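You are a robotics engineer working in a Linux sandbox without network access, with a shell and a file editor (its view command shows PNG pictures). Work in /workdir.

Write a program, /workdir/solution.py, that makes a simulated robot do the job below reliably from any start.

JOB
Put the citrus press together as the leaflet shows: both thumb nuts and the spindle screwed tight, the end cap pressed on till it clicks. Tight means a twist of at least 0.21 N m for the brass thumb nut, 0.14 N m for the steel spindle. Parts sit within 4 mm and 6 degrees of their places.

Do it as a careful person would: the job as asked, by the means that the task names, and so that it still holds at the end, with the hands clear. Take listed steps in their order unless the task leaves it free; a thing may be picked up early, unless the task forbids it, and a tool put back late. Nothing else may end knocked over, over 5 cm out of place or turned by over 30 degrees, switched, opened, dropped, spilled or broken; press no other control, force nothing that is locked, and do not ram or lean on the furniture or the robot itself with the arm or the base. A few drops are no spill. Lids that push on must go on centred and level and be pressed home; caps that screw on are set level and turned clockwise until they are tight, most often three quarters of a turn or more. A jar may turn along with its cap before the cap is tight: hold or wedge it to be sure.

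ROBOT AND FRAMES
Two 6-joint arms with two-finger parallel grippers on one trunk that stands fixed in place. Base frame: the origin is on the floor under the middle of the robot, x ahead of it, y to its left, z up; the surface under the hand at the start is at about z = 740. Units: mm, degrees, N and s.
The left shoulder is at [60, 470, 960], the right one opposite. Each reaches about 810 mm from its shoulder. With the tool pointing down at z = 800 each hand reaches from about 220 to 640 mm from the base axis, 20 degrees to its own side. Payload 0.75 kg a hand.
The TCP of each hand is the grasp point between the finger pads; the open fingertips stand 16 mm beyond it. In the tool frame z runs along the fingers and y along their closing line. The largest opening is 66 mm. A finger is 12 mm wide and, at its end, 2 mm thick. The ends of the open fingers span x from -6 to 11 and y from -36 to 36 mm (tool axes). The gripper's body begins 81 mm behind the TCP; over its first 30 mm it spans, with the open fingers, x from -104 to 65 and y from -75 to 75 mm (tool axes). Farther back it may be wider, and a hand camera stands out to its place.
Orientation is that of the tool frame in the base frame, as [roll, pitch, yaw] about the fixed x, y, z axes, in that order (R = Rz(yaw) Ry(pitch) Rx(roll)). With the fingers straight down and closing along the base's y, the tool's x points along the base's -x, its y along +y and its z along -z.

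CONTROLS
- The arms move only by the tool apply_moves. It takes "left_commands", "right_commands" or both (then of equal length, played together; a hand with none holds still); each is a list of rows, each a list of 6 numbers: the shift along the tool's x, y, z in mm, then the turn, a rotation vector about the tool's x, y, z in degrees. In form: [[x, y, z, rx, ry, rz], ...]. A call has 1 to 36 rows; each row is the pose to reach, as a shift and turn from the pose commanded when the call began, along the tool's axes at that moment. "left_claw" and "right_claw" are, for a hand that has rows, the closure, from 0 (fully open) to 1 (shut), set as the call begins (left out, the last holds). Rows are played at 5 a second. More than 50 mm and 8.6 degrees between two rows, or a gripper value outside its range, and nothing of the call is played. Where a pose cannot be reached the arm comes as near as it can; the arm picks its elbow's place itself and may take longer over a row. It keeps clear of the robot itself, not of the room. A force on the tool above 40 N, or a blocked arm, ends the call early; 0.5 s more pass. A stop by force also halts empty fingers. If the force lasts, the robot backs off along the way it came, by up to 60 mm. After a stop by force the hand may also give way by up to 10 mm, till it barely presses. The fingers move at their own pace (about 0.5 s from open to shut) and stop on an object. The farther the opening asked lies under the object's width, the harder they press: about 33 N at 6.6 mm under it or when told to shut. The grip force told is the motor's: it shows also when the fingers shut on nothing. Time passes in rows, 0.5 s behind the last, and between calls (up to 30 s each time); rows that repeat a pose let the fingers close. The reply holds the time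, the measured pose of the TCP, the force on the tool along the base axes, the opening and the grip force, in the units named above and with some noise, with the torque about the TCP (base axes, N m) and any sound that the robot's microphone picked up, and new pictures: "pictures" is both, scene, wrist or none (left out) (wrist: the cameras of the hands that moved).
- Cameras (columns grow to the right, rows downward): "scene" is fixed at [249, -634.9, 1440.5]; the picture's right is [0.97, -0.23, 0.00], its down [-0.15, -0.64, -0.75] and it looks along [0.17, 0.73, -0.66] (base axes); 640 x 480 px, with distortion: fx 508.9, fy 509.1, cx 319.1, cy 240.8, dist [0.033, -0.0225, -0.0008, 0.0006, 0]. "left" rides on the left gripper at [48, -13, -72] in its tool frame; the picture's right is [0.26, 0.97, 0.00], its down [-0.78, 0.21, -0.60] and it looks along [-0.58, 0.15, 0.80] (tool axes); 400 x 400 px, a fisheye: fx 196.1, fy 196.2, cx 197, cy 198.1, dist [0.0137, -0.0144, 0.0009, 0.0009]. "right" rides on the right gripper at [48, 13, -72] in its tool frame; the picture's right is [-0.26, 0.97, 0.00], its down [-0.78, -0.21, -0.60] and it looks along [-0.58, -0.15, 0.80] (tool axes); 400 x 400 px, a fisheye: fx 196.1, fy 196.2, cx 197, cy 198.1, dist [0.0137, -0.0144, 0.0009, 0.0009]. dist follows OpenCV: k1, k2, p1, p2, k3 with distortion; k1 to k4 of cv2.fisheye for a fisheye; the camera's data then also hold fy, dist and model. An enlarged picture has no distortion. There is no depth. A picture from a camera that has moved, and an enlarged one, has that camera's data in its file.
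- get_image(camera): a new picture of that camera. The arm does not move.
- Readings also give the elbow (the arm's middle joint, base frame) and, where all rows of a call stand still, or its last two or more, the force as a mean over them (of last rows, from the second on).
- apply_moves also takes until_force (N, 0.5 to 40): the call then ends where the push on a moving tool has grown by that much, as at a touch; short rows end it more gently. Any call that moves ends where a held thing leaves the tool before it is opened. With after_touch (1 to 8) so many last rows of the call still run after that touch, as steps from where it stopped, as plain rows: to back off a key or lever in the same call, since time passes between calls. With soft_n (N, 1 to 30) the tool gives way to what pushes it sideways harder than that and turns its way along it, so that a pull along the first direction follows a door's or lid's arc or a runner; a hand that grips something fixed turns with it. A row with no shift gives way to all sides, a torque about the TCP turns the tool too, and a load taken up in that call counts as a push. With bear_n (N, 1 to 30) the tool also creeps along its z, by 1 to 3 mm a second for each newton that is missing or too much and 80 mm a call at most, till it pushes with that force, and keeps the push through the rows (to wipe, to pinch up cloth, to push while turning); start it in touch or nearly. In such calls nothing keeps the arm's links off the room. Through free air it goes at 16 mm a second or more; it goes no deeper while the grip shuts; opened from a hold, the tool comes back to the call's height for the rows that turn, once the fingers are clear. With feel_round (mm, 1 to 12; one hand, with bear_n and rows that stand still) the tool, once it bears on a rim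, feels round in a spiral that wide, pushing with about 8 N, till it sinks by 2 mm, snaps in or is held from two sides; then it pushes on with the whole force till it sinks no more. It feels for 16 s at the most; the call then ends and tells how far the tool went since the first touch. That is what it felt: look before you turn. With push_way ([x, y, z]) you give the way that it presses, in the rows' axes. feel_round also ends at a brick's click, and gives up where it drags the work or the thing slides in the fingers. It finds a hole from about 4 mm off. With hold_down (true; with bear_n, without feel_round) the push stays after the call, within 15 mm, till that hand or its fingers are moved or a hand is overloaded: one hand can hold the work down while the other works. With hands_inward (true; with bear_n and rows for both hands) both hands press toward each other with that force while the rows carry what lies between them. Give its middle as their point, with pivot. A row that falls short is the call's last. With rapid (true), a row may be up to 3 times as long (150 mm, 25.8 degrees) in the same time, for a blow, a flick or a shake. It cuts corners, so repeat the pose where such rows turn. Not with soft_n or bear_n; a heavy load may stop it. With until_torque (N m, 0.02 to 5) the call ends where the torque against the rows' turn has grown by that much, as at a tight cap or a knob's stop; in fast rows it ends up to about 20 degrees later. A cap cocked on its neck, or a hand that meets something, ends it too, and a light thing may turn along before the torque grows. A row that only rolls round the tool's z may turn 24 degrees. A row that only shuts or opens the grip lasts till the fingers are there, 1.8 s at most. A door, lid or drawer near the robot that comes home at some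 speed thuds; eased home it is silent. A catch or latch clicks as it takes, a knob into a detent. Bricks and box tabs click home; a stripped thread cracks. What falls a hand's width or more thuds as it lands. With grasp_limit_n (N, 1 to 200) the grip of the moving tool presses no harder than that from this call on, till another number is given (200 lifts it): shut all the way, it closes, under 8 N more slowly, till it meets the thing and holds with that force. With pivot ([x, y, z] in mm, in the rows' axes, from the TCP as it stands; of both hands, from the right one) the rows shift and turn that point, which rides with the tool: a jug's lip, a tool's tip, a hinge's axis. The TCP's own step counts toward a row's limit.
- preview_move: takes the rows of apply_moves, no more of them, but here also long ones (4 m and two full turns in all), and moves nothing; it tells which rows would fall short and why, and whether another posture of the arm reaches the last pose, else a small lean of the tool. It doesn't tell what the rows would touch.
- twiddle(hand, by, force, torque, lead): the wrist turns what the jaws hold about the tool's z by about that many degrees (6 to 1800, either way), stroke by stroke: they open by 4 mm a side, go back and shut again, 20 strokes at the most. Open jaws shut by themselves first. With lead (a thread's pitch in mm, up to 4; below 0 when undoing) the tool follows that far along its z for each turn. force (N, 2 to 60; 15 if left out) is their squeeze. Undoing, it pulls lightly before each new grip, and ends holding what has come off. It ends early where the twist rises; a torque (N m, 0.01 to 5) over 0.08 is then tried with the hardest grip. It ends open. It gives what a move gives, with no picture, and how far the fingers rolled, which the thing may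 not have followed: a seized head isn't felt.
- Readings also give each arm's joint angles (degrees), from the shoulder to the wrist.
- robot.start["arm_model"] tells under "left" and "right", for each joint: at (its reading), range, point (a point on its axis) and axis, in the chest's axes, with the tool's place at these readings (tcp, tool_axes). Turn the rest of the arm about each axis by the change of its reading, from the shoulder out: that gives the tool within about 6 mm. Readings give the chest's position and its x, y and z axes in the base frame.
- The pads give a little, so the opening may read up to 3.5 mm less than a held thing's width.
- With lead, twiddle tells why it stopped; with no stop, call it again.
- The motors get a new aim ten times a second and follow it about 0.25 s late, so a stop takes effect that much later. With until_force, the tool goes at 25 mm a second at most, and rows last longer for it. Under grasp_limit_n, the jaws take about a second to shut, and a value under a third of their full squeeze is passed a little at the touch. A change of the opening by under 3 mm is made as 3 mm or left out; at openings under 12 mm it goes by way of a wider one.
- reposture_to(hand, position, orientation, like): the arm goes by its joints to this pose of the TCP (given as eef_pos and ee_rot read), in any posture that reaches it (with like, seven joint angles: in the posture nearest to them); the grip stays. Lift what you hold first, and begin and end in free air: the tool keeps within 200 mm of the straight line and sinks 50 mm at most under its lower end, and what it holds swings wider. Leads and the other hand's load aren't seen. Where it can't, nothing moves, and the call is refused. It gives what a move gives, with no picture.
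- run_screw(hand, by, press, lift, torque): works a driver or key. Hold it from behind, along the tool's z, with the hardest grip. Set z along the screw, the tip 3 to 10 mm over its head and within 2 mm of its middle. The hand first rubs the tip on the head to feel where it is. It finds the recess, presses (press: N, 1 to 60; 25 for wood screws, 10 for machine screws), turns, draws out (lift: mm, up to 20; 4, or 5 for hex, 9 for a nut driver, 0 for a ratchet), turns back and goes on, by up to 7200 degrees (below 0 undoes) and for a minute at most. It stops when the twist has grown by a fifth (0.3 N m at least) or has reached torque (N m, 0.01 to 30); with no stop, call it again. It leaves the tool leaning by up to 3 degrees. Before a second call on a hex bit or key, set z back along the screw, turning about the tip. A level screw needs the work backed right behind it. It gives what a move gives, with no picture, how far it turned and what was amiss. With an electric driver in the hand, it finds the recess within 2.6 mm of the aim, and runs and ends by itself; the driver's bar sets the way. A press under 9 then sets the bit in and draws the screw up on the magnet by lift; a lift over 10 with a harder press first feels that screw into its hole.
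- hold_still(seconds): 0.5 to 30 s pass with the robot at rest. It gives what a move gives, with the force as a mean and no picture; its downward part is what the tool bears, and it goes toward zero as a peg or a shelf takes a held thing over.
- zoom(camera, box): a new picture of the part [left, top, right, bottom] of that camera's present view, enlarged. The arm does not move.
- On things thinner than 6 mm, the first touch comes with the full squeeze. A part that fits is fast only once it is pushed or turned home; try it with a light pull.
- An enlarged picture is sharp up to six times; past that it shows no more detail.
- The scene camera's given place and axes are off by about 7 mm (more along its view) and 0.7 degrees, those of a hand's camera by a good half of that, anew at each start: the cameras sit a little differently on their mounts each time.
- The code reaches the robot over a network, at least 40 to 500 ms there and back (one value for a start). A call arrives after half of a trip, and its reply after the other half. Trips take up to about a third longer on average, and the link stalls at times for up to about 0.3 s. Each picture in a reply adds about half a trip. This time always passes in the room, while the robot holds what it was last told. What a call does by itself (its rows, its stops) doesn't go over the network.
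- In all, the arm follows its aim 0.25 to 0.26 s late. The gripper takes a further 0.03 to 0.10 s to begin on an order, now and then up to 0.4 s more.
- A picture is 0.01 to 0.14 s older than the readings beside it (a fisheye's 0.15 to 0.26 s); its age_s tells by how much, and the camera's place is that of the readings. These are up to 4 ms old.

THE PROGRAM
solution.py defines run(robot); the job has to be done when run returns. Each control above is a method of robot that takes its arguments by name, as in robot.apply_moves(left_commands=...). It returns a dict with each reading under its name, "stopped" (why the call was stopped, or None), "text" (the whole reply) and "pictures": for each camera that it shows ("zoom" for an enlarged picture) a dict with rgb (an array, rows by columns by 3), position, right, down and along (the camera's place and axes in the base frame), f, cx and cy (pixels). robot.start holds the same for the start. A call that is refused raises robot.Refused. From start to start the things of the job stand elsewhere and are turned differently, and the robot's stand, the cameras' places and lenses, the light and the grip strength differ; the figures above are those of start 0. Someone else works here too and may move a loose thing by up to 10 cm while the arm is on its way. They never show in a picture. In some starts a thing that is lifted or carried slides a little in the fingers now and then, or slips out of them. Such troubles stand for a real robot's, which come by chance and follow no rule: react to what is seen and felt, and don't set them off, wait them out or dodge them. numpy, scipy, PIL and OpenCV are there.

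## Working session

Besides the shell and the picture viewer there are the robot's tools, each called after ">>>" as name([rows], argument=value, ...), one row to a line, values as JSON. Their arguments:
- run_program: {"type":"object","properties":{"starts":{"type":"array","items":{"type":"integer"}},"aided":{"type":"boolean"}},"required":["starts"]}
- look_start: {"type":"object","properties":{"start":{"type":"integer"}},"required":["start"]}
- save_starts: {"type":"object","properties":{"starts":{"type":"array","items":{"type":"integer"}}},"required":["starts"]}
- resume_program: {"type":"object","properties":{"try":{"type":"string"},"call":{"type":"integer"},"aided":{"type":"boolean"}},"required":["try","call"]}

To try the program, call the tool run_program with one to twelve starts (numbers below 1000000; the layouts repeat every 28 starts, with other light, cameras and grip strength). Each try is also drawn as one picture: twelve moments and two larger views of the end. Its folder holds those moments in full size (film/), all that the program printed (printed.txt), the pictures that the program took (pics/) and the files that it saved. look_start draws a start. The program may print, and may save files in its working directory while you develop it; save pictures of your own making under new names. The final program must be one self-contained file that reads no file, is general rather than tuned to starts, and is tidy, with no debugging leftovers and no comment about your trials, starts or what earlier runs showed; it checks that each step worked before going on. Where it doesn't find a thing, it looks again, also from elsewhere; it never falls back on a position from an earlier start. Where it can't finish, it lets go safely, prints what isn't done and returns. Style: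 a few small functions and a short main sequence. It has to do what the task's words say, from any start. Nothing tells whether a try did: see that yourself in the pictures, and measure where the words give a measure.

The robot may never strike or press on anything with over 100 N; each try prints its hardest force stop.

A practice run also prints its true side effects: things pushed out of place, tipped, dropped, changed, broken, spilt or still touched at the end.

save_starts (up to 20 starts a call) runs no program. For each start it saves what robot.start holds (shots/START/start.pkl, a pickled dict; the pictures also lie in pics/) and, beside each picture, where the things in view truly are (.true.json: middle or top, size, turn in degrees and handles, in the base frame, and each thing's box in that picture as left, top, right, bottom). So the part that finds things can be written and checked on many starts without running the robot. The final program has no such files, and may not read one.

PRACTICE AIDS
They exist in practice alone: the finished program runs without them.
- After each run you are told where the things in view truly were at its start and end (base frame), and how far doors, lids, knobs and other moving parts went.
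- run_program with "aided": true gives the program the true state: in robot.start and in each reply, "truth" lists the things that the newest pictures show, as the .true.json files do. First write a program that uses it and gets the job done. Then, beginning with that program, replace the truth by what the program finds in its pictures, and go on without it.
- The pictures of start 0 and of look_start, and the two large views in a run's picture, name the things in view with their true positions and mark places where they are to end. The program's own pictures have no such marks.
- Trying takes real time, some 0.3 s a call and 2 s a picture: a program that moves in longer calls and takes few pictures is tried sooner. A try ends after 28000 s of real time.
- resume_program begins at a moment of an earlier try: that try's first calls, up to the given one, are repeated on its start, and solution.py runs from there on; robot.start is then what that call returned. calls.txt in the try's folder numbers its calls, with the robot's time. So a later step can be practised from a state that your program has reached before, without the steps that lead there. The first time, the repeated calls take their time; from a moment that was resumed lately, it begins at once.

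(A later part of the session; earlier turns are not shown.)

```bash
cd /workdir && cat src/d_robot.py src/e_belief.py src/f_pictures.py
```

```text
# ---------------------------------------------------------------- the robot's build
# Joints: waist, shoulder, elbow, forearm roll, wrist, hand roll.

SIDES = {"left": 1, "right": -1}
UPPER_ARM, ELBOW_BEND, FOREARM, HAND = 305.85, 11.23, 300.0, 199.7
JOINT_RANGE = np.array([[-175, -104, 2, -175, -105, -175], [175, 70, 178, 175, 126, 175]])
JOINT_AXES = [2, 1, 1, 2, 1, 2]
OPEN = 66.0
FINGERTIP = 16.0
PAD = shift(2, 0, 11)  # where the fingers hold a small thing
ARM_HULLS = {1: box((-35, 35), (-30, 30), (0, 320)), 2: box((-28, 28), (-38, 38), (-30, 300)),
             4: box((-25, 25), (-30, 30), (-20, 70))}
PLATFORM = box((-250, 180), (-620, 620), (780, 835))


def shoulder(side):
    return np.array([60.0, 470.0 * side, 960.0])


def links(side, q):
    """The frames of the six joints and of the tool."""
    frames = [shift(*shoulder(side)) @ about("z", q[0])]
    for length, axis, turn in ((0, "y", q[1] + ELBOW_BEND), (UPPER_ARM, "y", q[2] - ELBOW_BEND),
                               (FOREARM, "z", q[3]), (0, "y", q[4]), (0, "z", q[5]), (HAND, "z", 0)):
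        frames.append(frames[-1] @ shift(z=length) @ about(axis, turn))
    return frames


def tool_at(side, q):
    return links(side, q)[-1]


def jacobian(side, q):
    """The tool's twist for a degree of each joint."""
    *frames, tool = links(side, q)
    return np.array([transfer(inv(F) @ tool)[:, 3 + axis] for F, axis in zip(frames, JOINT_AXES)]).T


def postures(side, T):
    """Both sets of joint angles, elbow up, that put the tool at T, or as near as the arm is long."""
    wrist = T[:3, 3] - HAND * T[:3, 2] - shoulder(side)
    bend = np.arccos(np.clip((wrist @ wrist - UPPER_ARM ** 2 - FOREARM ** 2) / (2 * UPPER_ARM * FOREARM), -1, 1))
    raised = angle(wrist, UP) - np.degrees(np.arctan2(FOREARM * np.sin(bend), UPPER_ARM + FOREARM * np.cos(bend)))
    R = inv(about("z", heading(wrist)) @ about("y", raised + np.degrees(bend))) @ T
    q = np.array([heading(wrist), raised - ELBOW_BEND, np.degrees(bend) + ELBOW_BEND,
                  heading(R[:2, 2]), angle(R[:3, 2], UP), heading([-R[2, 0], R[2, 1]])])
    flipped = np.r_[q[:3], q[3] % 360 - 180, -q[4], q[5] % 360 - 180]
    return [q, flipped]


def weight_on_joints(q):
    """Roughly the torque of the arm's own weight on the shoulder and the elbow, in N m."""
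    elbow, wrist, tool = (links(1, np.r_[0, q[1:]])[k][0, 3] - 60 for k in (2, 3, 6))
    beyond = 1.1 * wrist + 0.35 * tool
    return 9.81e-3 * np.array([0, beyond + 0.82 * elbow, beyond - 1.45 * elbow, 0, 0, 0])


def ease(q):
    """How far the joints are from their stops, from a stretched elbow and from a straight wrist."""
    return min(*(q - JOINT_RANGE[0]), *(JOINT_RANGE[1] - q), q[2] - ELBOW_BEND - 10, abs(q[4]))


def straight(side, q, T, step=15):
    """Joint angles along the straight way from q to the tool pose T; None if the arm cannot go it."""
    start, path = tool_at(side, q), [q]
    way = twist(start, T)
    count = int(max(norm(way[:3]) / step, norm(way[3:]) / 4)) + 1
    for k in range(count):
        path.append(min(postures(side, moved(start, way * (k + 1) / count)), key=lambda q: norm(q - path[-1])))
    smooth = abs(np.diff(path, axis=0)).max() < 15 + step / 2
    return path[1:] if smooth and min(map(ease, path[1:])) > -6 else None


def sweep(side, route):
    """Joint angles, a row apart, along straight legs between sets of joint angles."""
    path = []
    for start, end in itertools.pairwise(route):
        speeds = np.array([jacobian(side, q) @ (end - start) for q in np.linspace(start, end, 5)])
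        rows = max(norm(speeds[:, :3], axis=1).max() / 32, norm(speeds[:, 3:], axis=1).max() / 6, abs(end - start).max() / 9)
        path += list(np.linspace(start, end, int(rows) + 2)[1:])
    return path


def finger(sign, gap):
    sections = (((-3, 11), (0, 2), FINGERTIP), ((-24, 32), (3, 22), -48), ((-16, 20), (3, 24), -82))
    return Hull([(x, sign * (gap / 2 + y), z) for xs, ys, z in sections for x in xs for y in ys])


@functools.cache
def gripper(side, gap):
    """The hand as convex pieces in the tool's frame: two fingers, rail, motor, lever and camera."""
    lever = [(x, y, z) for x, z in ((-104, -96), (-111, -128), (-62, -118), (-30, -125), (-30, -150)) for y in (-25, 25)]
    return [finger(1, gap), finger(-1, gap), box((-16, 20), (-75, 75), (-104, -81)),
            box((-32, 30), (-28, 28), (-165, -95)), Hull(lever), box((20, 68), (-side * 27, -side), (-92, -68))]


def arm_pieces(side, q, gap):
    """The whole arm as (pose, hull) pairs, the hand's first."""
    frames = links(side, q)
    return [(frames[6], hull) for hull in gripper(side, round(gap))] + [(frames[k], ARM_HULLS[k]) for k in ARM_HULLS]


# ---------------------------------------------------------------- what is known

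class Node:
    """A pose relative to a parent node, or to the room, whose error the belief tracks."""

    def __init__(self, local=np.eye(4), parent=None):
        self.local, self.parent = local, parent

    @property
    def pose(self):
        return self.parent.pose @ self.local if self.parent else self.local

    def slopes(self):
        """How the pose's twist follows from the errors of the nodes: {node: 6 x 6}."""
        return {**(chain(transfer(self.local), self.parent.slopes()) if self.parent else {}), self: np.eye(6)}

    def correct(self, by):
        self.local = moved(self.local, by)


class Thing(Node):
    def __init__(self, kind):
        super().__init__()
        self.kind = kind

    @property
    def middle(self):
        return carry(self.pose, self.kind.bounds.middle)


class JointErrors:
    def __init__(self):
        self.value = np.zeros(6)

    def correct(self, by):
        self.value = self.value + by


class Stance(Node):
    """The true tool pose for one reading: the joints are off by a fixed amount and give under weight."""

    def __init__(self, arm, reading):
        super().__init__()
        self.arm, self.reading, self.weight, self.looked = arm, reading, weight_on_joints(reading), False

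    @property
    def joints(self):
        return self.reading + self.arm.offsets.value + self.arm.give.value * self.weight

    @property
    def pose(self):
        return tool_at(self.arm.side, self.joints) @ self.local

    def slopes(self):
        J = jacobian(self.arm.side, self.joints)
        return {self.arm.offsets: J, self.arm.give: J * self.weight, self: np.eye(6)}


def about_point(noise, T):
    """The noise of a node's twist, given as that of a frame at T on the node."""
    return transfer(inv(T)) @ noise @ transfer(inv(T)).T


def chain(matrix, slopes):
    return {node: matrix @ slope for node, slope in slopes.items()}


def relative(frame, node):
    """The pose of node as seen from frame, and its slopes."""
    T = inv(frame.pose) @ node.pose
    slopes = chain(-transfer(T), frame.slopes())
    for other, slope in node.slopes().items():
        slopes[other] = slopes.get(other, 0) + slope
    return T, slopes


class Belief:
    """An extended Kalman filter over nodes with six unknowns each."""

    def __init__(self):
        self.nodes, self.cov = [], np.zeros((0, 0))

    def rows(self, slopes):
        return np.hstack([slopes.get(node, np.zeros((6, 6))) for node in self.nodes] + [np.zeros((6, 0))])

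    def doubt(self, slopes):
        J = self.rows(slopes)
        return J @ self.cov @ J.T

    def define(self, node, noise, slopes=None):
        """Gives node a new error: a blend of present errors, plus noise."""
        J = self.rows(slopes or {})
        cross = J @ self.cov
        self.cov = np.block([[self.cov, cross.T], [cross, cross @ J.T + noise]])
        self.nodes.append(node)
        if self.nodes.count(node) > 1:
            self.forget(node)
        return node

    def forget(self, node):
        k = self.nodes.index(node)
        block = slice(6 * k, 6 * k + 6)
        self.cov = np.delete(np.delete(self.cov, block, 0), block, 1)
        del self.nodes[k]

    def loosen(self, node, noise):
        self.define(node, noise, {node: np.eye(6)})

    def attach(self, node, parent, noise):
        """Leaves node where it is, but lets it ride on parent from now on."""
        node.local, slopes = relative(parent, node)
        node.parent = parent
        self.define(node, noise, slopes)

    def measure(self, frame, node, seen, weight, pull=0):
        """Takes in that node is at the pose seen from frame. weight is that pose's inverse
        covariance, pull the slope that the evidence still has there."""
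        total = np.zeros(len(self.cov))
        for _ in range(4):
            T, slopes = relative(frame, node)
            J = self.rows(slopes)
            gain = self.cov @ J.T @ np.linalg.inv(np.eye(6) + weight @ J @ self.cov @ J.T)
            change = gain @ (weight @ (twist(T, seen) + J @ total) + pull) - total
            total += change
            for each, by in zip(self.nodes, change.reshape(-1, 6)):
                each.correct(by)
            if abs(change).max() < 0.3:
                break
        self.cov = self.cov - gain @ weight @ J @ self.cov
        self.cov = (self.cov + self.cov.T) / 2


# ---------------------------------------------------------------- pictures

def camera_pose(picture):
    axes = np.array([picture["right"], picture["down"], picture["along"]]).T
    return pose(picture["position"], np.degrees(Rotation.from_matrix(axes).as_rotvec()))


def whole_view_pixels(picture, points):
    """Where points in a camera's frame lie in its whole fisheye picture."""
    across = np.hypot(points[:, 0], points[:, 1]) + 1e-9
    off = np.minimum(np.arctan2(across, points[:, 2]), 1.3)
    return points[:, :2] * (picture["f"] * off / across)[:, None] + [picture["cx"], picture["cy"]]


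def tints(rgb):
    """Per pixel: red and blue against green, and brightness, as logarithms."""
    r, g, b = np.moveaxis(np.float32(rgb) + 8, -1, 0)
    return np.log(np.stack([r / g, b / g, (r + g + b) / 3], -1))


def wood_tint(images):
    pixels = np.vstack([tints(image[::3, ::3]).reshape(-1, 3) for image in images])
    red, blue, _ = pixels.T
    wood = pixels[(red - blue > 0.3) & (abs(red + 0.7 * blue) < 0.2)]
    return np.median(wood[wood[:, 2] > np.percentile(wood[:, 2], 30)], 0)


def likeness(colour, tint):
    """From 0 to 1: how well tints, taken relative to the table's, go with a part's colour."""
    red, blue, bright = np.moveaxis(tint, -1, 0)
    redness = red + 0.7 * blue
    grey = ramp(blue - red, 0.18, 0.4) * ramp(abs(redness), 0.25, 0.15)
    return {"red": ramp(redness, 0.12, 0.28),
            "brass": ramp(-redness, 0.09, 0.2),
            "pine": ramp(0.2 * bright - redness, -0.03, 0.12) * ramp(blue - red, 0.45, 0.3),
            "black": np.maximum(grey * ramp(bright, 0, -0.4), ramp(bright, -0.8, -1.1) * ramp(redness, 0.25, 0.15)),
            "white": ramp(blue - red, 0.15, 0.35) * ramp(bright, -0.3, 0),
            "steel": grey}[colour]


class Camera:
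    """A hand's camera at one moment."""

    def __init__(self, arm):
        self.arm, self.stance = arm, arm.stances[-1]

    @property
    def pose(self):
        return self.stance.pose @ self.arm.mount.local

    def slopes(self):
        return {**chain(transfer(self.arm.mount.local), self.stance.slopes()), self.arm.mount: np.eye(6)}


class View:
    """An enlarged picture, the camera that took it, and how the arms stood at that time."""

    def __init__(self, picture, arm):
        self.camera, self.arms = Camera(arm), [(each.stances[-1], each.gap) for each in (arm, arm.other)]
        self.camera.stance.looked = True
        self.focal, self.centre = picture["f"], np.array([picture["cx"], picture["cy"]])
        self.size = np.array(np.shape(picture["rgb"])[1::-1])
        self.image = cv2.GaussianBlur(np.uint8(picture["rgb"]), (0, 0), 0.8)
        self.level, self.colours = np.float16(cv2.GaussianBlur(self.image.mean(2), (0, 0), 2.5) + 30), {}

    def robot_pieces(self):
        pieces = [piece for stance, gap in self.arms for piece in arm_pieces(stance.arm.side, stance.joints, gap)]
        return pieces + [(np.eye(4), PLATFORM)]

    def project(self, points):
        return points[..., :2] / np.maximum(points[..., 2:], 1) * self.focal + self.centre

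    def shows(self, pixels):
        return ((pixels > 3) & (pixels < self.size - 4)).all(-1)

    def off_middle(self, point):
        return norm(self.project(carry(inv(self.camera.pose), point)) / self.size - 0.5)

    def trace(self, T, edges):
        """Pixels and normals of the edges of a part at T in the camera's frame."""
        pixels = self.project(carry(T, edges[:, :3]))
        along = unit(self.project(carry(T, edges[:, :3] + 0.2 * edges[:, 3:])) - pixels)
        return pixels, along[:, ::-1] * [1, -1]

    def ridges(self):
        """For eight directions, how much more of an edge lies at each pixel than round about."""
        gx, gy = (cv2.Sobel(self.image, cv2.CV_32F, *d) / (4 * self.level[..., None]) for d in ((1, 0), (0, 1)))
        xx, xy, yy = (gx * gx).sum(2), (gx * gy).sum(2), (gy * gy).sum(2)
        total, maps = xx + yy + 1e-6, []
        for a in np.arange(8, dtype=np.float32) * np.float32(np.pi / 8):
            share = (np.cos(a) ** 2 * xx + np.sin(2 * a) * xy + np.sin(a) ** 2 * yy) / total
            ridge = cv2.blur(cv2.dilate(total / (total + 0.02) * np.square(share * share), None), (3, 3))
            maps.append(np.int8(127 * (ridge - cv2.blur(ridge, (31, 31)))))
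        return np.array(maps)

    def edginess(self, pixels, normals):
        direction = np.round(np.arctan2(normals[:, 1], normals[:, 0]) * 8 / np.pi).astype(int) % 8
        x, y = np.moveaxis(np.clip(pixels + 0.5, 0, self.size - 1).astype(int), -1, 0)
        return self.ridges[direction, y, x] / 127

    def snap(self, pixels, normals, reach):
        """How far along each normal the nearest strong edge lies, and how strong it is."""
        offsets = np.arange(-reach - 1, reach + 1.01, 0.5)
        lines = pixels[:, None] + offsets[:, None] * normals[:, None]
        aside = normals[:, None, ::-1] * [1.5, -1.5]
        image = np.float32(self.image)
        profile = sum(cv2.remap(image, np.float32(lines + k * aside), None, cv2.INTER_LINEAR,
                                borderMode=cv2.BORDER_REPLICATE) for k in (-1, 0, 1)) / 3
        x, y = pixels.astype(int).T
        rise = norm(profile[:, 4:] - profile[:, :-4], axis=2) / self.level[y, x, None]
        before, here, after, offsets = rise[:, :-2], rise[:, 1:-1], rise[:, 2:], offsets[3:-3]
        merit = ((here >= before) & (here > after)) * np.minimum(here, 0.6) * np.exp(-(offsets / reach) ** 2)
        best = np.arange(len(pixels)), merit.argmax(1)
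        a, b, c, found = before[best], here[best], after[best], merit[best] > 0
        return offsets[best[1]] + found * 0.25 * (a - c) / np.minimum(a - 2 * b + c, -1e-6), found * ramp(b, 0.04, 0.24)

    def visible(self, points, others):
        """Which of these points of the room are neither behind the robot nor behind the other things."""
        eye, free = self.camera.pose[:3, 3], np.ones(len(points), bool)
        for T, shape in self.robot_pieces() + [(thing.pose, thing.kind) for thing in others]:
            back = inv(T)
            free[free] = ~shape.hides(carry(back, points[free]), carry(back, eye))
        return free

    def outlook(self):
        """A picture of how steeply the camera looks down on the table, past the robot."""
        C, (columns, rows) = self.camera.pose, (np.arange(4, n, 8) for n in self.size)
        rays = unit(grid(columns - self.centre[0], rows - self.centre[1], [self.focal])) @ C[:3, :3].T
        steep = np.maximum(-rays[:, 2], 0.01)
        clear = self.visible(C[:3, 3] + rays * ((C[2, 3] - TABLE) / steep)[:, None], [])
        return cv2.erode(np.float32(clear * steep ** 2).reshape(len(columns), -1).T, None)

    def colour(self, name):
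        """A picture of how much each place has that colour."""
        if name not in self.colours:
            self.colours[name] = np.uint8(255 * likeness(name, tints(self.image[::2, ::2]) - self.camera.arm.wood))
        return self.colours[name] / np.float32(255)

    def uncovered(self, things):
        """A half-size picture of the outlook, without where these things show."""
        picture = cv2.resize(self.outlook, self.size // 2)
        for thing in things:
            for points in thing.kind.outlines:
                points = carry(inv(self.camera.pose) @ thing.pose, points)
                if points[:, 2].min() > 10:
                    outline = cv2.convexHull(np.int32(self.project(points) / 2))
                    cv2.polylines(cv2.fillConvexPoly(picture, outline, 0), [outline], True, 0, 3)
        return picture

    def edges_of(self, kind, T, others, gap=4):
        """The edges that a part at T in the camera's frame shows, about gap pixels apart."""
        edges = kind.edges(inv(T)[:3, 3], max(0.4, gap * max(T[2, 3], 40) / self.focal))
        pixels = self.project(carry(T, edges[:, :3]))
        apart = np.sort(np.unique(np.round(pixels * 2 / gap) @ (1, 1e4), return_index=True)[1])
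        edges = edges[apart[self.shows(pixels[apart])]]
        return edges[self.visible(carry(self.camera.pose @ T, edges[:, :3]), others)]

    def pixel_slopes(self, T, points):
        """For each point of a part at T: its pixel's motion for the part's twist, 2 x 6."""
        steps = [self.project(carry(moved(T, step), points)) for step in np.eye(6) * 0.01]
        return (np.stack(steps, -1) - self.project(carry(T, points))[..., None]) * 100


Sighting = namedtuple("Sighting", "pose weight pull found count surprise")


def slide(view, edges, T, doubt):
    """The twist that moves the edges, within the doubt, to where the picture has most like them.
    It tries shifts in the picture, and the one other motion that changes their shape most."""
    edges, root = edges[::1 + len(edges) // 130], np.linalg.cholesky(doubt)
    J = view.pixel_slopes(T, edges[:, :3])
    warps = np.einsum("ni,nij->nj", view.trace(T, edges)[1], J - J.mean(0)) @ root
    _, sizes, ways = np.linalg.svd(warps / np.sqrt(len(edges)), full_matrices=False)
    way, count, J = root @ ways[0], min(int(sizes[0]), 10), J.mean(0)
    doubt = doubt - np.outer(way, way) * (1 - 1 / (1 + count) ** 2)
    scatter = J @ doubt @ J.T + np.eye(2)
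    reach = min(int(3 * np.sqrt(scatter.diagonal().max())), 45)
    offsets = grid(*[np.arange(-reach, reach + 1, 1 + reach // 15)] * 2)
    unlikely = ((offsets @ np.linalg.inv(scatter)) * offsets).sum(1)
    offsets, unlikely, tried = offsets[unlikely < 10], unlikely[unlikely < 10], []
    for amount in np.arange(-count, count + 1) * 2.5 / (count + 0.5):
        pixels, normals = view.trace(moved(T, amount * way), edges)
        merit = view.edginess(pixels + offsets[:, None], normals).mean(1) - 0.005 * (unlikely + amount ** 2)
        tried.append((merit.max(), amount * way + doubt @ J.T @ np.linalg.solve(scatter, offsets[merit.argmax()])))
    return max(tried, key=first)[1]


def fit_from(start, view, kind, expected, doubt, others):
    edges = view.edges_of(kind, moved(expected, start), others)
    if len(edges) < 15:
        return None
    by, prior = start + slide(view, edges, moved(expected, start), doubt), np.linalg.inv(doubt)
    for step, reach in enumerate((5, 4, 3, 2, 2)):
        T = moved(expected, by)
        edges = view.edges_of(kind, T, others) if step in (0, 3) else edges
        edges = edges[view.shows(view.project(carry(T, edges[:, :3])))]
        if len(edges) < 15:
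            return None
        pixels, normals = view.trace(T, edges)
        misses, strength = view.snap(pixels, normals, reach)
        J, change = np.einsum("ni,nij->nj", normals, view.pixel_slopes(T, edges[:, :3])), np.zeros(6)
        for width in np.array([0.6, 0.4, 0.3, 0.3]) * reach:
            weights = strength / (1 + ((misses - J @ change) / width) ** 2) ** 2
            weight = J.T @ (J * weights[:, None])
            change = np.linalg.solve(weight + prior, J.T @ (weights * misses) - prior @ by)
        by = by + change
    sight = inv(T)[:3, 3] - kind.bounds.middle
    blur = 0.08 + 0.3 * norm(sight) / view.focal
    slack = spread(blur, 0.08 + 20 * blur / kind.bounds.radius)
    slack[:3, :3] += (0.003 + blur / kind.radius) ** 2 * np.outer(sight, sight)
    slack = about_point(slack, shift(*kind.bounds.middle))
    found = (strength * (abs(misses - J @ change) < 1)).mean()
    soften = np.linalg.inv(np.eye(6) + weight @ slack)
    return Sighting(moved(expected, by), soften @ weight, soften @ prior @ by, found, len(edges), np.sqrt(by @ prior @ by))


def fit(view, kind, expected, doubt, others, tries=0):
    """Fits a part's edges to the picture, with so many more tries if the fit is poor. Gives its pose in
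    the camera's frame, with the share of its edges that were found; or None where too little of it shows."""
    best, chance = fit_from(np.zeros(6), view, kind, expected, doubt, others), np.random.default_rng(0)
    for k in range(tries):
        if best is None or best.found > 0.75:
            break
        start = np.linalg.cholesky(doubt) @ chance.normal(size=6)
        again = fit_from(0.7 * start if k % 2 else twist(expected, best.pose) + 0.1 * k ** 0.5 * start,
                         view, kind, expected, doubt, others)
        if again and again.count > 0.7 * best.count and again.found - 0.02 * again.surprise > best.found - 0.02 * best.surprise:
            best = again
    return best
```

```bash
cd /workdir && cat src/g_arm.py src/h_search.py src/i_world.py src/j_ways.py
```

```text
# ---------------------------------------------------------------- the arms

STANCE_DOUBT = spread(1.1, 0.2)
SAG = 0.135  # a joint hangs this far below its command for each N m,
DRAG, DRAG_UNDER_LOAD = 0.1, 0.09  # and trails it by this much, and so much more for each N m


def read_pose(reply, name):
    turn = Rotation.from_euler("xyz", reply[name + "_ee_rot"], degrees=True).as_rotvec()
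    return pose(reply[name + "_eef_pos"], np.degrees(turn))


class Arm:
    """One arm. Its pose and joints are the true ones, as far as these are known."""

    def __init__(self, world, name):
        self.world, self.name, self.side = world, name, SIDES[name]
        belief, start = world.belief, world.robot.start
        self.signs = np.array([-self.side, 1, 1, -self.side, 1, -self.side])
        self.offsets = belief.define(JointErrors(), spread(3, 3))
        self.give = belief.define(JointErrors(), spread((0, 0.08, 0.08), 0))
        self.given_mount = inv(read_pose(start, name)) @ camera_pose(start["pictures"][name])
        self.mount = belief.define(Node(self.given_mount), spread(3, 0.4))
        self.wood = wood_tint([start["pictures"][name]["rgb"]])
        self.stances, self.held, self.hold, self.way_out = [], None, None, None
        self.read(start)
        self.lags, self.unsure = np.zeros((2, 6)), True
        self.command = self.commands_for(self.joints).mean(0)

    @property
    def other(self):
        return next(arm for arm in self.world.arms if arm is not self)

    @property
    def pose(self):
        return self.stances[-1].pose

    @property
    def joints(self):
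        return self.stances[-1].joints

    @property
    def reading(self):
        return self.stances[-1].reading

    def slopes(self):
        return self.stances[-1].slopes()

    def read(self, reply):
        self.gap = reply[self.name + "_finger_gap"]
        self.stand(np.delete(reply[self.name + "_joint angles"], 2) * self.signs, read_pose(reply, self.name))

    def stand(self, reading, read):
        """Starts a new stance where the tool has moved. Its error is like the last one's if that is near."""
        J = jacobian(self.side, reading) * np.repeat([1, 3], 3)[:, None]
        miss = twist(tool_at(self.side, reading), read) * np.repeat([1, 3], 3)
        reading = reading + np.linalg.solve(J.T @ J + 0.5 * np.eye(6), J.T @ miss)
        change = abs(reading - self.reading).max() if self.stances else np.inf
        if change > 0.02:
            kept, stance = np.exp(-change / 25), Stance(self, reading)
            slopes = {last: kept * np.eye(6) for last in self.stances[-1:]}
            for last in slopes:
                stance.correct(kept * twist(np.eye(4), last.local))
            self.stances.append(self.world.belief.define(stance, (1 - kept ** 2) * STANCE_DOUBT, slopes))
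            for old in self.stances[:-1]:
                if not old.looked or old in self.stances[:-10]:
                    self.stances.remove(old)
                    self.world.belief.forget(old)

    def commands_for(self, q):
        """The commands that should bring the joints to q from above and from below."""
        weight = weight_on_joints(q)
        drag = np.outer((-1, 1), DRAG + DRAG_UNDER_LOAD * abs(weight))
        return q - self.offsets.value - (self.give.value + SAG) * weight + drag + self.lags

    def act(self, control, command=None, **arguments):
        """Calls a control that leaves this command standing; without one it has to be guessed."""
        reply = self.world.call(control, **arguments)
        if command is None or reply["stopped"]:
            reset = "now the measured one" in (reply["stopped"] or "")
            self.unsure, command = True, self.reading if reset else self.commands_for(self.joints).mean(0)
        self.command = command
        return reply

    def play(self, commands, **options):
        """Plays commanded joint angles as rows."""
        start, rows = tool_at(self.side, self.command), []
        for k, q in enumerate(commands, 1):
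            rows.append(twist(start, tool_at(self.side, q)).tolist())
            if k == len(commands) or len(rows) == 36 or norm(rows[-1][3:]) > 110:
                if why := self.act("apply_moves", q, **{self.name + "_commands": rows}, **options)["stopped"]:
                    raise Trouble(why)
                start, rows = tool_at(self.side, q), []

    def follow(self, path, touching=False, **options):
        """Moves through these joint angles. In free air it learns from what it falls short."""
        low, high = self.commands_for(self.joints)
        rising, commands = ramp(self.command, low, np.maximum(high, low + 0.05)), []
        for before, q in itertools.pairwise([self.joints] + path):
            low, high = self.commands_for(q)
            rising = np.clip(rising + 12 * (q - before) / np.maximum(high - low, 0.2), 0, 1)
            commands.append(low + rising * (high - low))
        if self.held:
            sliding = spread((0.3, 0.05, 0.3), (0.1, 0.7, 0.1)) * min(len(path), 16)
            self.world.belief.loosen(self.held, about_point(sliding, inv(self.held.local) @ PAD))
        self.play(commands + commands[-1:], **options)
        if abs(path[-1] - self.joints).max() > 20:
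            self.act("hold_still", seconds=0.5)
            raise Trouble(f"the {self.name} arm went another way")
        if self.unsure and not touching:
            self.command = self.command + self.joints - path[-1]
        elif not touching:
            self.lags = np.clip(self.lags + 0.25 * (path[-1] - self.joints) * [rising < 0.03, rising > 0.97], -0.6, 0.6)

    def go(self, *poses, step=20, touching=False, **options):
        """Moves the tool in straight lines through these poses."""
        path = [self.joints]
        for T in poses:
            leg = straight(self.side, path[-1], T @ inv(self.stances[-1].local), step)
            if leg is None:
                raise Trouble(f"the {self.name} arm cannot go there in a straight line")
            path += leg
        self.follow(path[1:], touching, **options)

    def make_sure(self):
        """In free air: sets a command that was only guessed."""
        if self.unsure:
            T, like = tool_at(self.side, self.command), np.insert(self.command * self.signs, 2, 0)
            turn = Rotation.from_matrix(T[:3, :3]).as_euler("xyz", degrees=True)
            with contextlib.suppress(Trouble):
                self.act("reposture_to", self.command, hand=self.name, position=T[:3, 3].tolist(),
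                         orientation=turn.tolist(), like=like.tolist())
                self.unsure = False

    def open(self, gap):
        self.play([self.command] * 3, **{self.name + "_claw": 1 - min(gap, OPEN) / OPEN})

    def zoom(self, points):
        """A view of these points; None if they lie outside the camera's picture."""
        whole = self.world.robot.start["pictures"][self.name]
        size = np.array(np.shape(whole["rgb"])[1::-1])
        pixels = whole_view_pixels(whole, carry(inv(Camera(self).pose), points))
        low, high = np.clip(pixels.min(0), 0, size), np.clip(pixels.max(0), 0, size)
        if min(high - low) < 8:
            return None
        half = size * np.clip(max((high - low) / size), 1 / 6, 0.6) / 2
        middle = np.clip((low + high) / 2, half + 10, size - half - 10)
        reply = self.world.robot.zoom(camera=self.name, box=[int(v) for v in (*(middle - half), *(middle + half))])
        picture = reply["pictures"]["zoom"]
        self.stand(self.reading, camera_pose(picture) @ inv(self.given_mount))
        return View(picture, self)


# ---------------------------------------------------------------- searching the table

CELL = 3.0
WHOLE_TABLE = np.array([[200.0, -560.0], [800.0, 560.0]])


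def colour_map(outlooks, colour, area, height):
    """Seen from above: how much each cell of the area has that colour at that height."""
    size, total = np.ceil(np.ptp(area, axis=0) / CELL).astype(int)[::-1], np.float32([0, 0.1])
    cells = np.array([[0, CELL, area[0, 0]], [CELL, 0, area[0, 1]], [0, 0, TABLE + height], [0, 0, 1]])
    for view, weight in outlooks.items():
        lens = np.array([[view.focal, 0, view.centre[0], 0], [0, view.focal, view.centre[1], 0], [0, 0, 2, 0]])
        total = total + cv2.warpPerspective(np.dstack([view.colour(colour) * weight, weight]),
                                            lens @ inv(view.camera.pose) @ cells, size,
                                            flags=cv2.INTER_LINEAR | cv2.WARP_INVERSE_MAP)
    return total[..., 0] / total[..., 1]


def footprint(kind, T):
    """A filter that answers to the part's outline from above and against what lies round it."""
    spots = np.round(carry(T, kind.skin)[:, :2] / CELL).astype(int)
    half = abs(spots).max() + 4
    inside = np.zeros((2 * half + 1, 2 * half + 1), np.float32)
    inside[tuple((spots + half).T)] = 1
    inside = cv2.morphologyEx(inside, cv2.MORPH_CLOSE, None)
    around = cv2.dilate(inside, None, iterations=3) - cv2.dilate(inside, None)
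    return inside / inside.sum() - around / around.sum()


def yaws_of(kind, rest):
    return np.arange(0, kind.symmetry or (1 if abs(rest[2, 2]) > 0.99 else 360), 12 if kind.symmetry else 20)


def colour_hints(kind, rest, outlooks, area):
    """Likely places of a part by its colour alone: (strength, x and y, yaw)."""
    top = min(carry(rest, kind.solids[0].skin(10))[:, 2].max(), 60)
    evidence = colour_map(outlooks, kind.colour, area, top if kind.symmetry else 0.75 * top)
    if not kind.symmetry:
        wide = cv2.morphologyEx(cv2.morphologyEx(evidence, cv2.MORPH_CLOSE, np.ones((5, 5))), cv2.MORPH_OPEN, np.ones((25, 25)))
        evidence = np.maximum(evidence - cv2.dilate(wide, np.ones((5, 5))), 0)
    yaws = yaws_of(kind, rest)
    answers = np.array([cv2.filter2D(evidence, -1, footprint(kind, about("z", yaw) @ rest)) for yaw in yaws])
    merit, hints = answers.max(0).ravel(), []
    places = grid(*[np.arange(n) for n in evidence.shape]) * CELL + area[0]
    while len(hints) < 4 + 2 * kind.count and merit.max() > max([0.06] + [0.3 * hint[0] for hint in hints]):
        k = merit.argmax()
        hints.append((merit[k], places[k], yaws[answers.reshape(len(yaws), -1)[:, k].argmax()]))
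        merit[norm(places - places[k], axis=1) < 12 + kind.radius / 2] = 0
    return hints


def edge_vote(kind, T, views, others, lifts=(0,)):
    """Shifts a part about T to where the views show most of its edges: (merit, pose)."""
    steps = np.arange(-1, 1.01, 1.5 / (9 + kind.radius / 6)) * (9 + kind.radius / 6)
    offsets, middle = grid(steps, steps, lifts), carry(T, kind.bounds.middle)
    total, count = np.zeros((len(steps), len(steps), len(lifts))), 30
    for view in views:
        back = inv(view.camera.pose)
        edges = view.edges_of(kind, back @ T, others, gap=4 + kind.radius / 12)
        if len(edges):
            pixels, normals = view.trace(back @ T, edges)
            slid = view.project(carry(back, middle + offsets)) - view.project(carry(back, middle))
            votes = view.edginess(pixels + slid[:, None], normals).sum(1).reshape(total.shape)
            total += (votes + maximum_filter(votes, (3, 3, 1))) / 2
            count += len(edges)
    return total.max() / count, shift(*offsets[total.argmax()]) @ T


def best_views(views, point, count):
    """Those views that show a point most directly and from nearest."""
    def rank(view):
        way = point - view.camera.pose[:3, 3]
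        return norm(way) * (1 + angle(way, -UP) / 60) * (1 + 3 * ramp(view.off_middle(point), 0.35, 0.7))

    return sorted((view for view in views if view.off_middle(point) < 0.7 and view.visible(point[None], [])[0]), key=rank)[:count]


def clearance(points, kind, T):
    """How far points of the table are, at least, from the outline of a part at T."""
    return Hull(carry(T, kind.skin[::2])[:, :2]).beyond(points)


def vote_round(kind, rest, place, yaw, views, others, odd):
    """The best (merit, pose) near a hint, over the turns of the part and, if odd, over its heights."""
    def vote(place, yaw, lifts=(0,)):
        return (*edge_vote(kind, shift(*place, TABLE) @ about("z", yaw) @ rest, views, others, lifts), yaw)

    yaws = yaw + np.arange(0, kind.symmetry, 90) if kind.symmetry else yaws_of(kind, rest)
    if any(other.kind is RACK and clearance(place, RACK, other.pose) < 0 for other in others):
        best = max((vote(place, yaw, np.arange(5, 36, 2.5) if len(yaws) == 1 else (35,)) for yaw in yaws), key=first)
    else:
        best = max((vote(place, yaw) for yaw in yaws), key=first)
        if odd and len(yaws) == 1:
            best = max((best[0] + 0.04, *best[1:]), vote(place, yaw, np.arange(5, 21, 2.5)), key=first)
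    for step in (6, 3, 1.5) if len(yaws) > 1 else ():
        place, lift = carry(best[1], kind.bounds.middle)[:2], (best[1][2, 3] - rest[2, 3] - TABLE,)
        best = max(best, vote(place, best[2] - step, lift), vote(place, best[2] + step, lift), key=first)
    return best[:2]


def right_way_round(T, views):
    """The spindle's pose T, or its reverse if the darker end is not the threaded one."""
    lead = 0
    for view in views:
        ends = [view.project(carry(inv(view.camera.pose) @ T, grid((-2, 0, 2), (-2, 0, 2), range(z, z + 16, 2))))
                for z in (6, 48)]
        if view.shows(np.array(ends)).all():
            thread, stub = (view.image[tuple(pixels.astype(int).T[::-1])].mean() for pixels in ends)
            lead += np.log(stub / thread)
    return T if lead >= 0 else T @ shift(z=70.5) @ about("x", 180)


def candidates(kinds, views, area, others, odd=False):
    """Where the views may show such parts: (merit, kind, pose), best first; a sure one has a merit
    over 1.2. With odd they may also have fallen over or lie on something."""
    solid = [other for other in others if other.kind is not RACK]
    outlooks, found = {view: view.uncovered(solid) for view in views}, []
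    for kind in kinds:
        for rest in kind.rests[:None if odd else 1]:
            for strength, place, yaw in colour_hints(kind, rest, outlooks, area):
                near = best_views(views, np.r_[place, TABLE + 20], 5)
                around = [other for other in others if norm(other.middle[:2] - place) < 120 + other.kind.bounds.radius]
                merit, T = vote_round(kind, rest, place, yaw, near, around, odd)
                if merit > 0.15:
                    T = right_way_round(T, near[:3]) if kind is SPINDLE and T[2, 2] < 0.5 else T
                    fits = [fit(view, kind, inv(view.camera.pose) @ T, spread(2, 1), around) for view in near[:4]]
                    share = np.mean([seen.found for seen in fits if seen] or [0])
                    found.append((merit + share + 0.25 * min(strength, 0.6) - 0.05 * (T[2, 2] < -0.9), kind, T))
    return sorted(found, key=first, reverse=True)


def clashes(kind, T, others):
    """Whether a part at T would be partly inside one of the others."""
    def sunk(kind, T, other, other_T):
        return other.holds(carry(inv(other_T) @ T, kind.skin)).mean()

    return any(sunk(kind, T, other.kind, other.pose) > 0.15 or sunk(other.kind, other.pose, kind, T) > 0.15
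               or norm(other.middle - carry(T, kind.bounds.middle)) < 14 for other in others)


# ---------------------------------------------------------------- looking

BALL = np.vstack([np.eye(3), -np.eye(3), unit(grid(*[[-1.0, 1.0]] * 3))])


class World:
    """The robot, the things on the table, and what is known of both."""

    def __init__(self, robot):
        self.robot, self.belief, self.things, self.base, self.rounds = robot, Belief(), [], None, 0
        self.table, self.tabletop = Node(shift(z=TABLE)), None
        self.heard, self.trying, self.failed = "", None, []
        self.arms = [Arm(self, name) for name in SIDES]

    def call(self, control, **arguments):
        try:
            reply = getattr(self.robot, control)(**arguments)
        except self.robot.Refused as refusal:
            raise Trouble(f"{control} was refused: {refusal}") from refusal
        for arm in self.arms:
            arm.read(reply)
        self.heard += str(reply.get("heard", ""))
        return reply

    def settle(self, thing, T, mm=2.0, degrees=2.0):
        """Notes that a thing lies at about T."""
        flat = thing.kind.at_rest(T)
        T, noise = (T, spread(mm, 2 * degrees)) if flat is None else (flat, spread((mm, mm, 0.1), (0.05, 0.05, degrees)))
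        thing.parent, thing.local = self.table, shift(z=-TABLE) @ T
        self.belief.define(thing, about_point(noise, inv(T) @ shift(*carry(T, thing.kind.bounds.middle))))
        if thing not in self.things:
            self.things.append(thing)

    def lose(self, thing):
        self.things.remove(thing)
        self.belief.forget(thing)

    def mistrust(self, thing):
        """Allows for a thing having been nudged on the table, or having slid in the fingers."""
        if thing.parent is self.table:
            self.settle(thing, thing.pose, 4, 5)
        elif thing.parent in self.arms:
            self.belief.loosen(thing, about_point(spread((4, 0.5, 4), (2, 18, 2)), inv(thing.local) @ PAD))
        else:
            self.belief.loosen(thing, spread(2, 3))

    def loose(self):
        return [thing for thing in self.things if thing.parent is self.table and thing.kind not in (BASE, RACK)]

    def refine(self, view, thing, least=0.45, tries=2):
        """Corrects the belief by the thing's edges in this view. Tells whether they were found;
        None if too little of it shows to tell."""
        expected, slopes = relative(view.camera, thing)
        others = [other for other in self.things if other is not thing]
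        seen = fit(view, thing.kind, expected, 2 * self.belief.doubt(slopes) + spread(0.3, 0.3), others, tries)
        if seen is None:
            return None
        if seen.found < least * thing.kind.crispness or seen.surprise > 5:
            return False
        self.belief.measure(view.camera, thing, seen.pose, seen.weight, seen.pull)
        return True

    def examine(self, arm, centre, radius, tries=2):
        """Looks at a spot and refines all that shows there: {thing: whether it was found}."""
        view = arm.zoom(centre + radius * BALL)
        near = [thing for thing in self.things
                if thing.kind.bounds.beyond(carry(inv(thing.pose), centre)) < 1.3 * radius]
        return {thing: self.refine(view, thing, tries=tries) for thing in near} if view else {}


# ---------------------------------------------------------------- ways through the room

MARGINS = [1, 1, 3, 3, 3, 2, 12, 12, 8, 3]  # for the arm's pieces, and for what it holds
LEAFLET = 680.0  # it stands behind the parts, and no nearer than this
COLUMN_SKINS = [solid.skin(5) for solid in BASE.solids[1:]]
MIDDLE = np.array([520.0, 20.0, 830.0])
POSTS = {"left": (330, 370, 1070), "right": (330, -210, 1070)}


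class Room:
    """What one arm has to keep clear of just now; or with some things supposed at other poses, or gone."""

    def __init__(self, arm, supposed=()):
        self.arm, self.held = arm, None if arm.held in dict(supposed) else arm.held
        poses = {**{thing: thing.pose for thing in arm.world.things if thing is not arm.held}, **dict(supposed)}
        things = [(thing.kind, T) for thing, T in poses.items() if T is not None]
        self.clouds = [(carry(T, kind.skin), 0) for kind, T in things]
        self.clouds += [(carry(T, skin), 5) for kind, T in things if kind is BASE for skin in COLUMN_SKINS]
        self.clouds += [(carry(T, hull.skin), 25) for T, hull in arm_pieces(-arm.side, arm.other.joints, OPEN)]
        self.middles = np.array([(cloud.min(0) + cloud.max(0)) / 2 for cloud, _ in self.clouds])
        self.radii = np.array([norm(np.ptp(cloud, axis=0)) / 2 + berth for cloud, berth in self.clouds])
        self.leaflet = max([LEAFLET] + [thing.middle[0] + thing.kind.radius + 10 for thing in arm.world.things])

    def gaps(self, q, opening):
        """What is left, beyond the margins, between each piece of the arm and all that is near it."""
        pieces, held, gaps = arm_pieces(self.arm.side, q, opening), self.held, []
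        pieces += [(pieces[0][0] @ held.local, held.kind.bounds)] if held else []
        for (T, hull), margin in zip(pieces, MARGINS):
            corners, back = carry(T, hull.corners), inv(T)
            heights = corners[:, 2] - TABLE
            found = [heights.min(), self.leaflet - (corners[:, 0] - 0.45 * heights).max(),
                     PLATFORM.beyond(corners).min()]
            apart = norm(self.middles - carry(T, hull.middle), axis=1) - self.radii - hull.radius
            for cloud, berth in itertools.compress(self.clouds, apart < 30):
                found.append(hull.beyond(carry(back, cloud)).min() - berth)
            gaps += [gap - margin for gap in found]
        return np.array(gaps)


def routes(start, end):
    """Ever more roundabout ways between two sets of joint angles."""
    yield [start, end]
    chance = np.random.default_rng(0)
    for lift in (10, 20, 35):
        raised = [q - [0, min(lift, q[1] + 90), 0, 0, 0, 0] for q in (start, end)]
        yield from ([start, *via, end] for via in (raised[:1], raised[1:], raised))
    for _ in range(30):
        via = (start + end) / 2 + chance.uniform(-1, 1, 6) * [35, 25, 25, 50, 40, 50] - [0, 20, 0, 0, 0, 0]
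        yield [start, np.clip(via, JOINT_RANGE[0] + 15, JOINT_RANGE[1] - 15), end]


def travel(arm, goal):
    """Takes the arm through free air to these joint angles."""
    if abs(goal - arm.joints).max() < 2:
        arm.way_out = arm.pose
        return None
    room = Room(arm)
    at_ends = min(room.gaps(q, arm.gap).min() for q in (arm.joints, goal))
    for least in (min(20, at_ends - 2), min(5, at_ends - 2)):
        for route in routes(arm.joints, goal):
            path = sweep(arm.side, route)
            if all(room.gaps(q, arm.gap).min() >= least for q in path):
                arm.way_out = None
                arm.follow(path)
                arm.way_out = arm.pose
                return arm.make_sure()
    raise Trouble(f"no free way for the {arm.name} arm")


def facing(arm, place, target, spins=(0, 180)):
    """The easiest joint angles that turn the camera on the target, with the hand at place."""
    poses = [pointing(place, target, spin) @ about("y", 18) for spin in spins]
    return max((q for T in poses for q in postures(arm.side, T)), key=lambda q: min(ease(q), 35) - 0.1 * norm(q[3:]))


def stand_by(arm):
    """Takes the arm to its post, from where it watches the press."""
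    base = arm.world.base
    travel(arm, facing(arm, POSTS[arm.name], base.middle + 20 * UP if base else MIDDLE))
```

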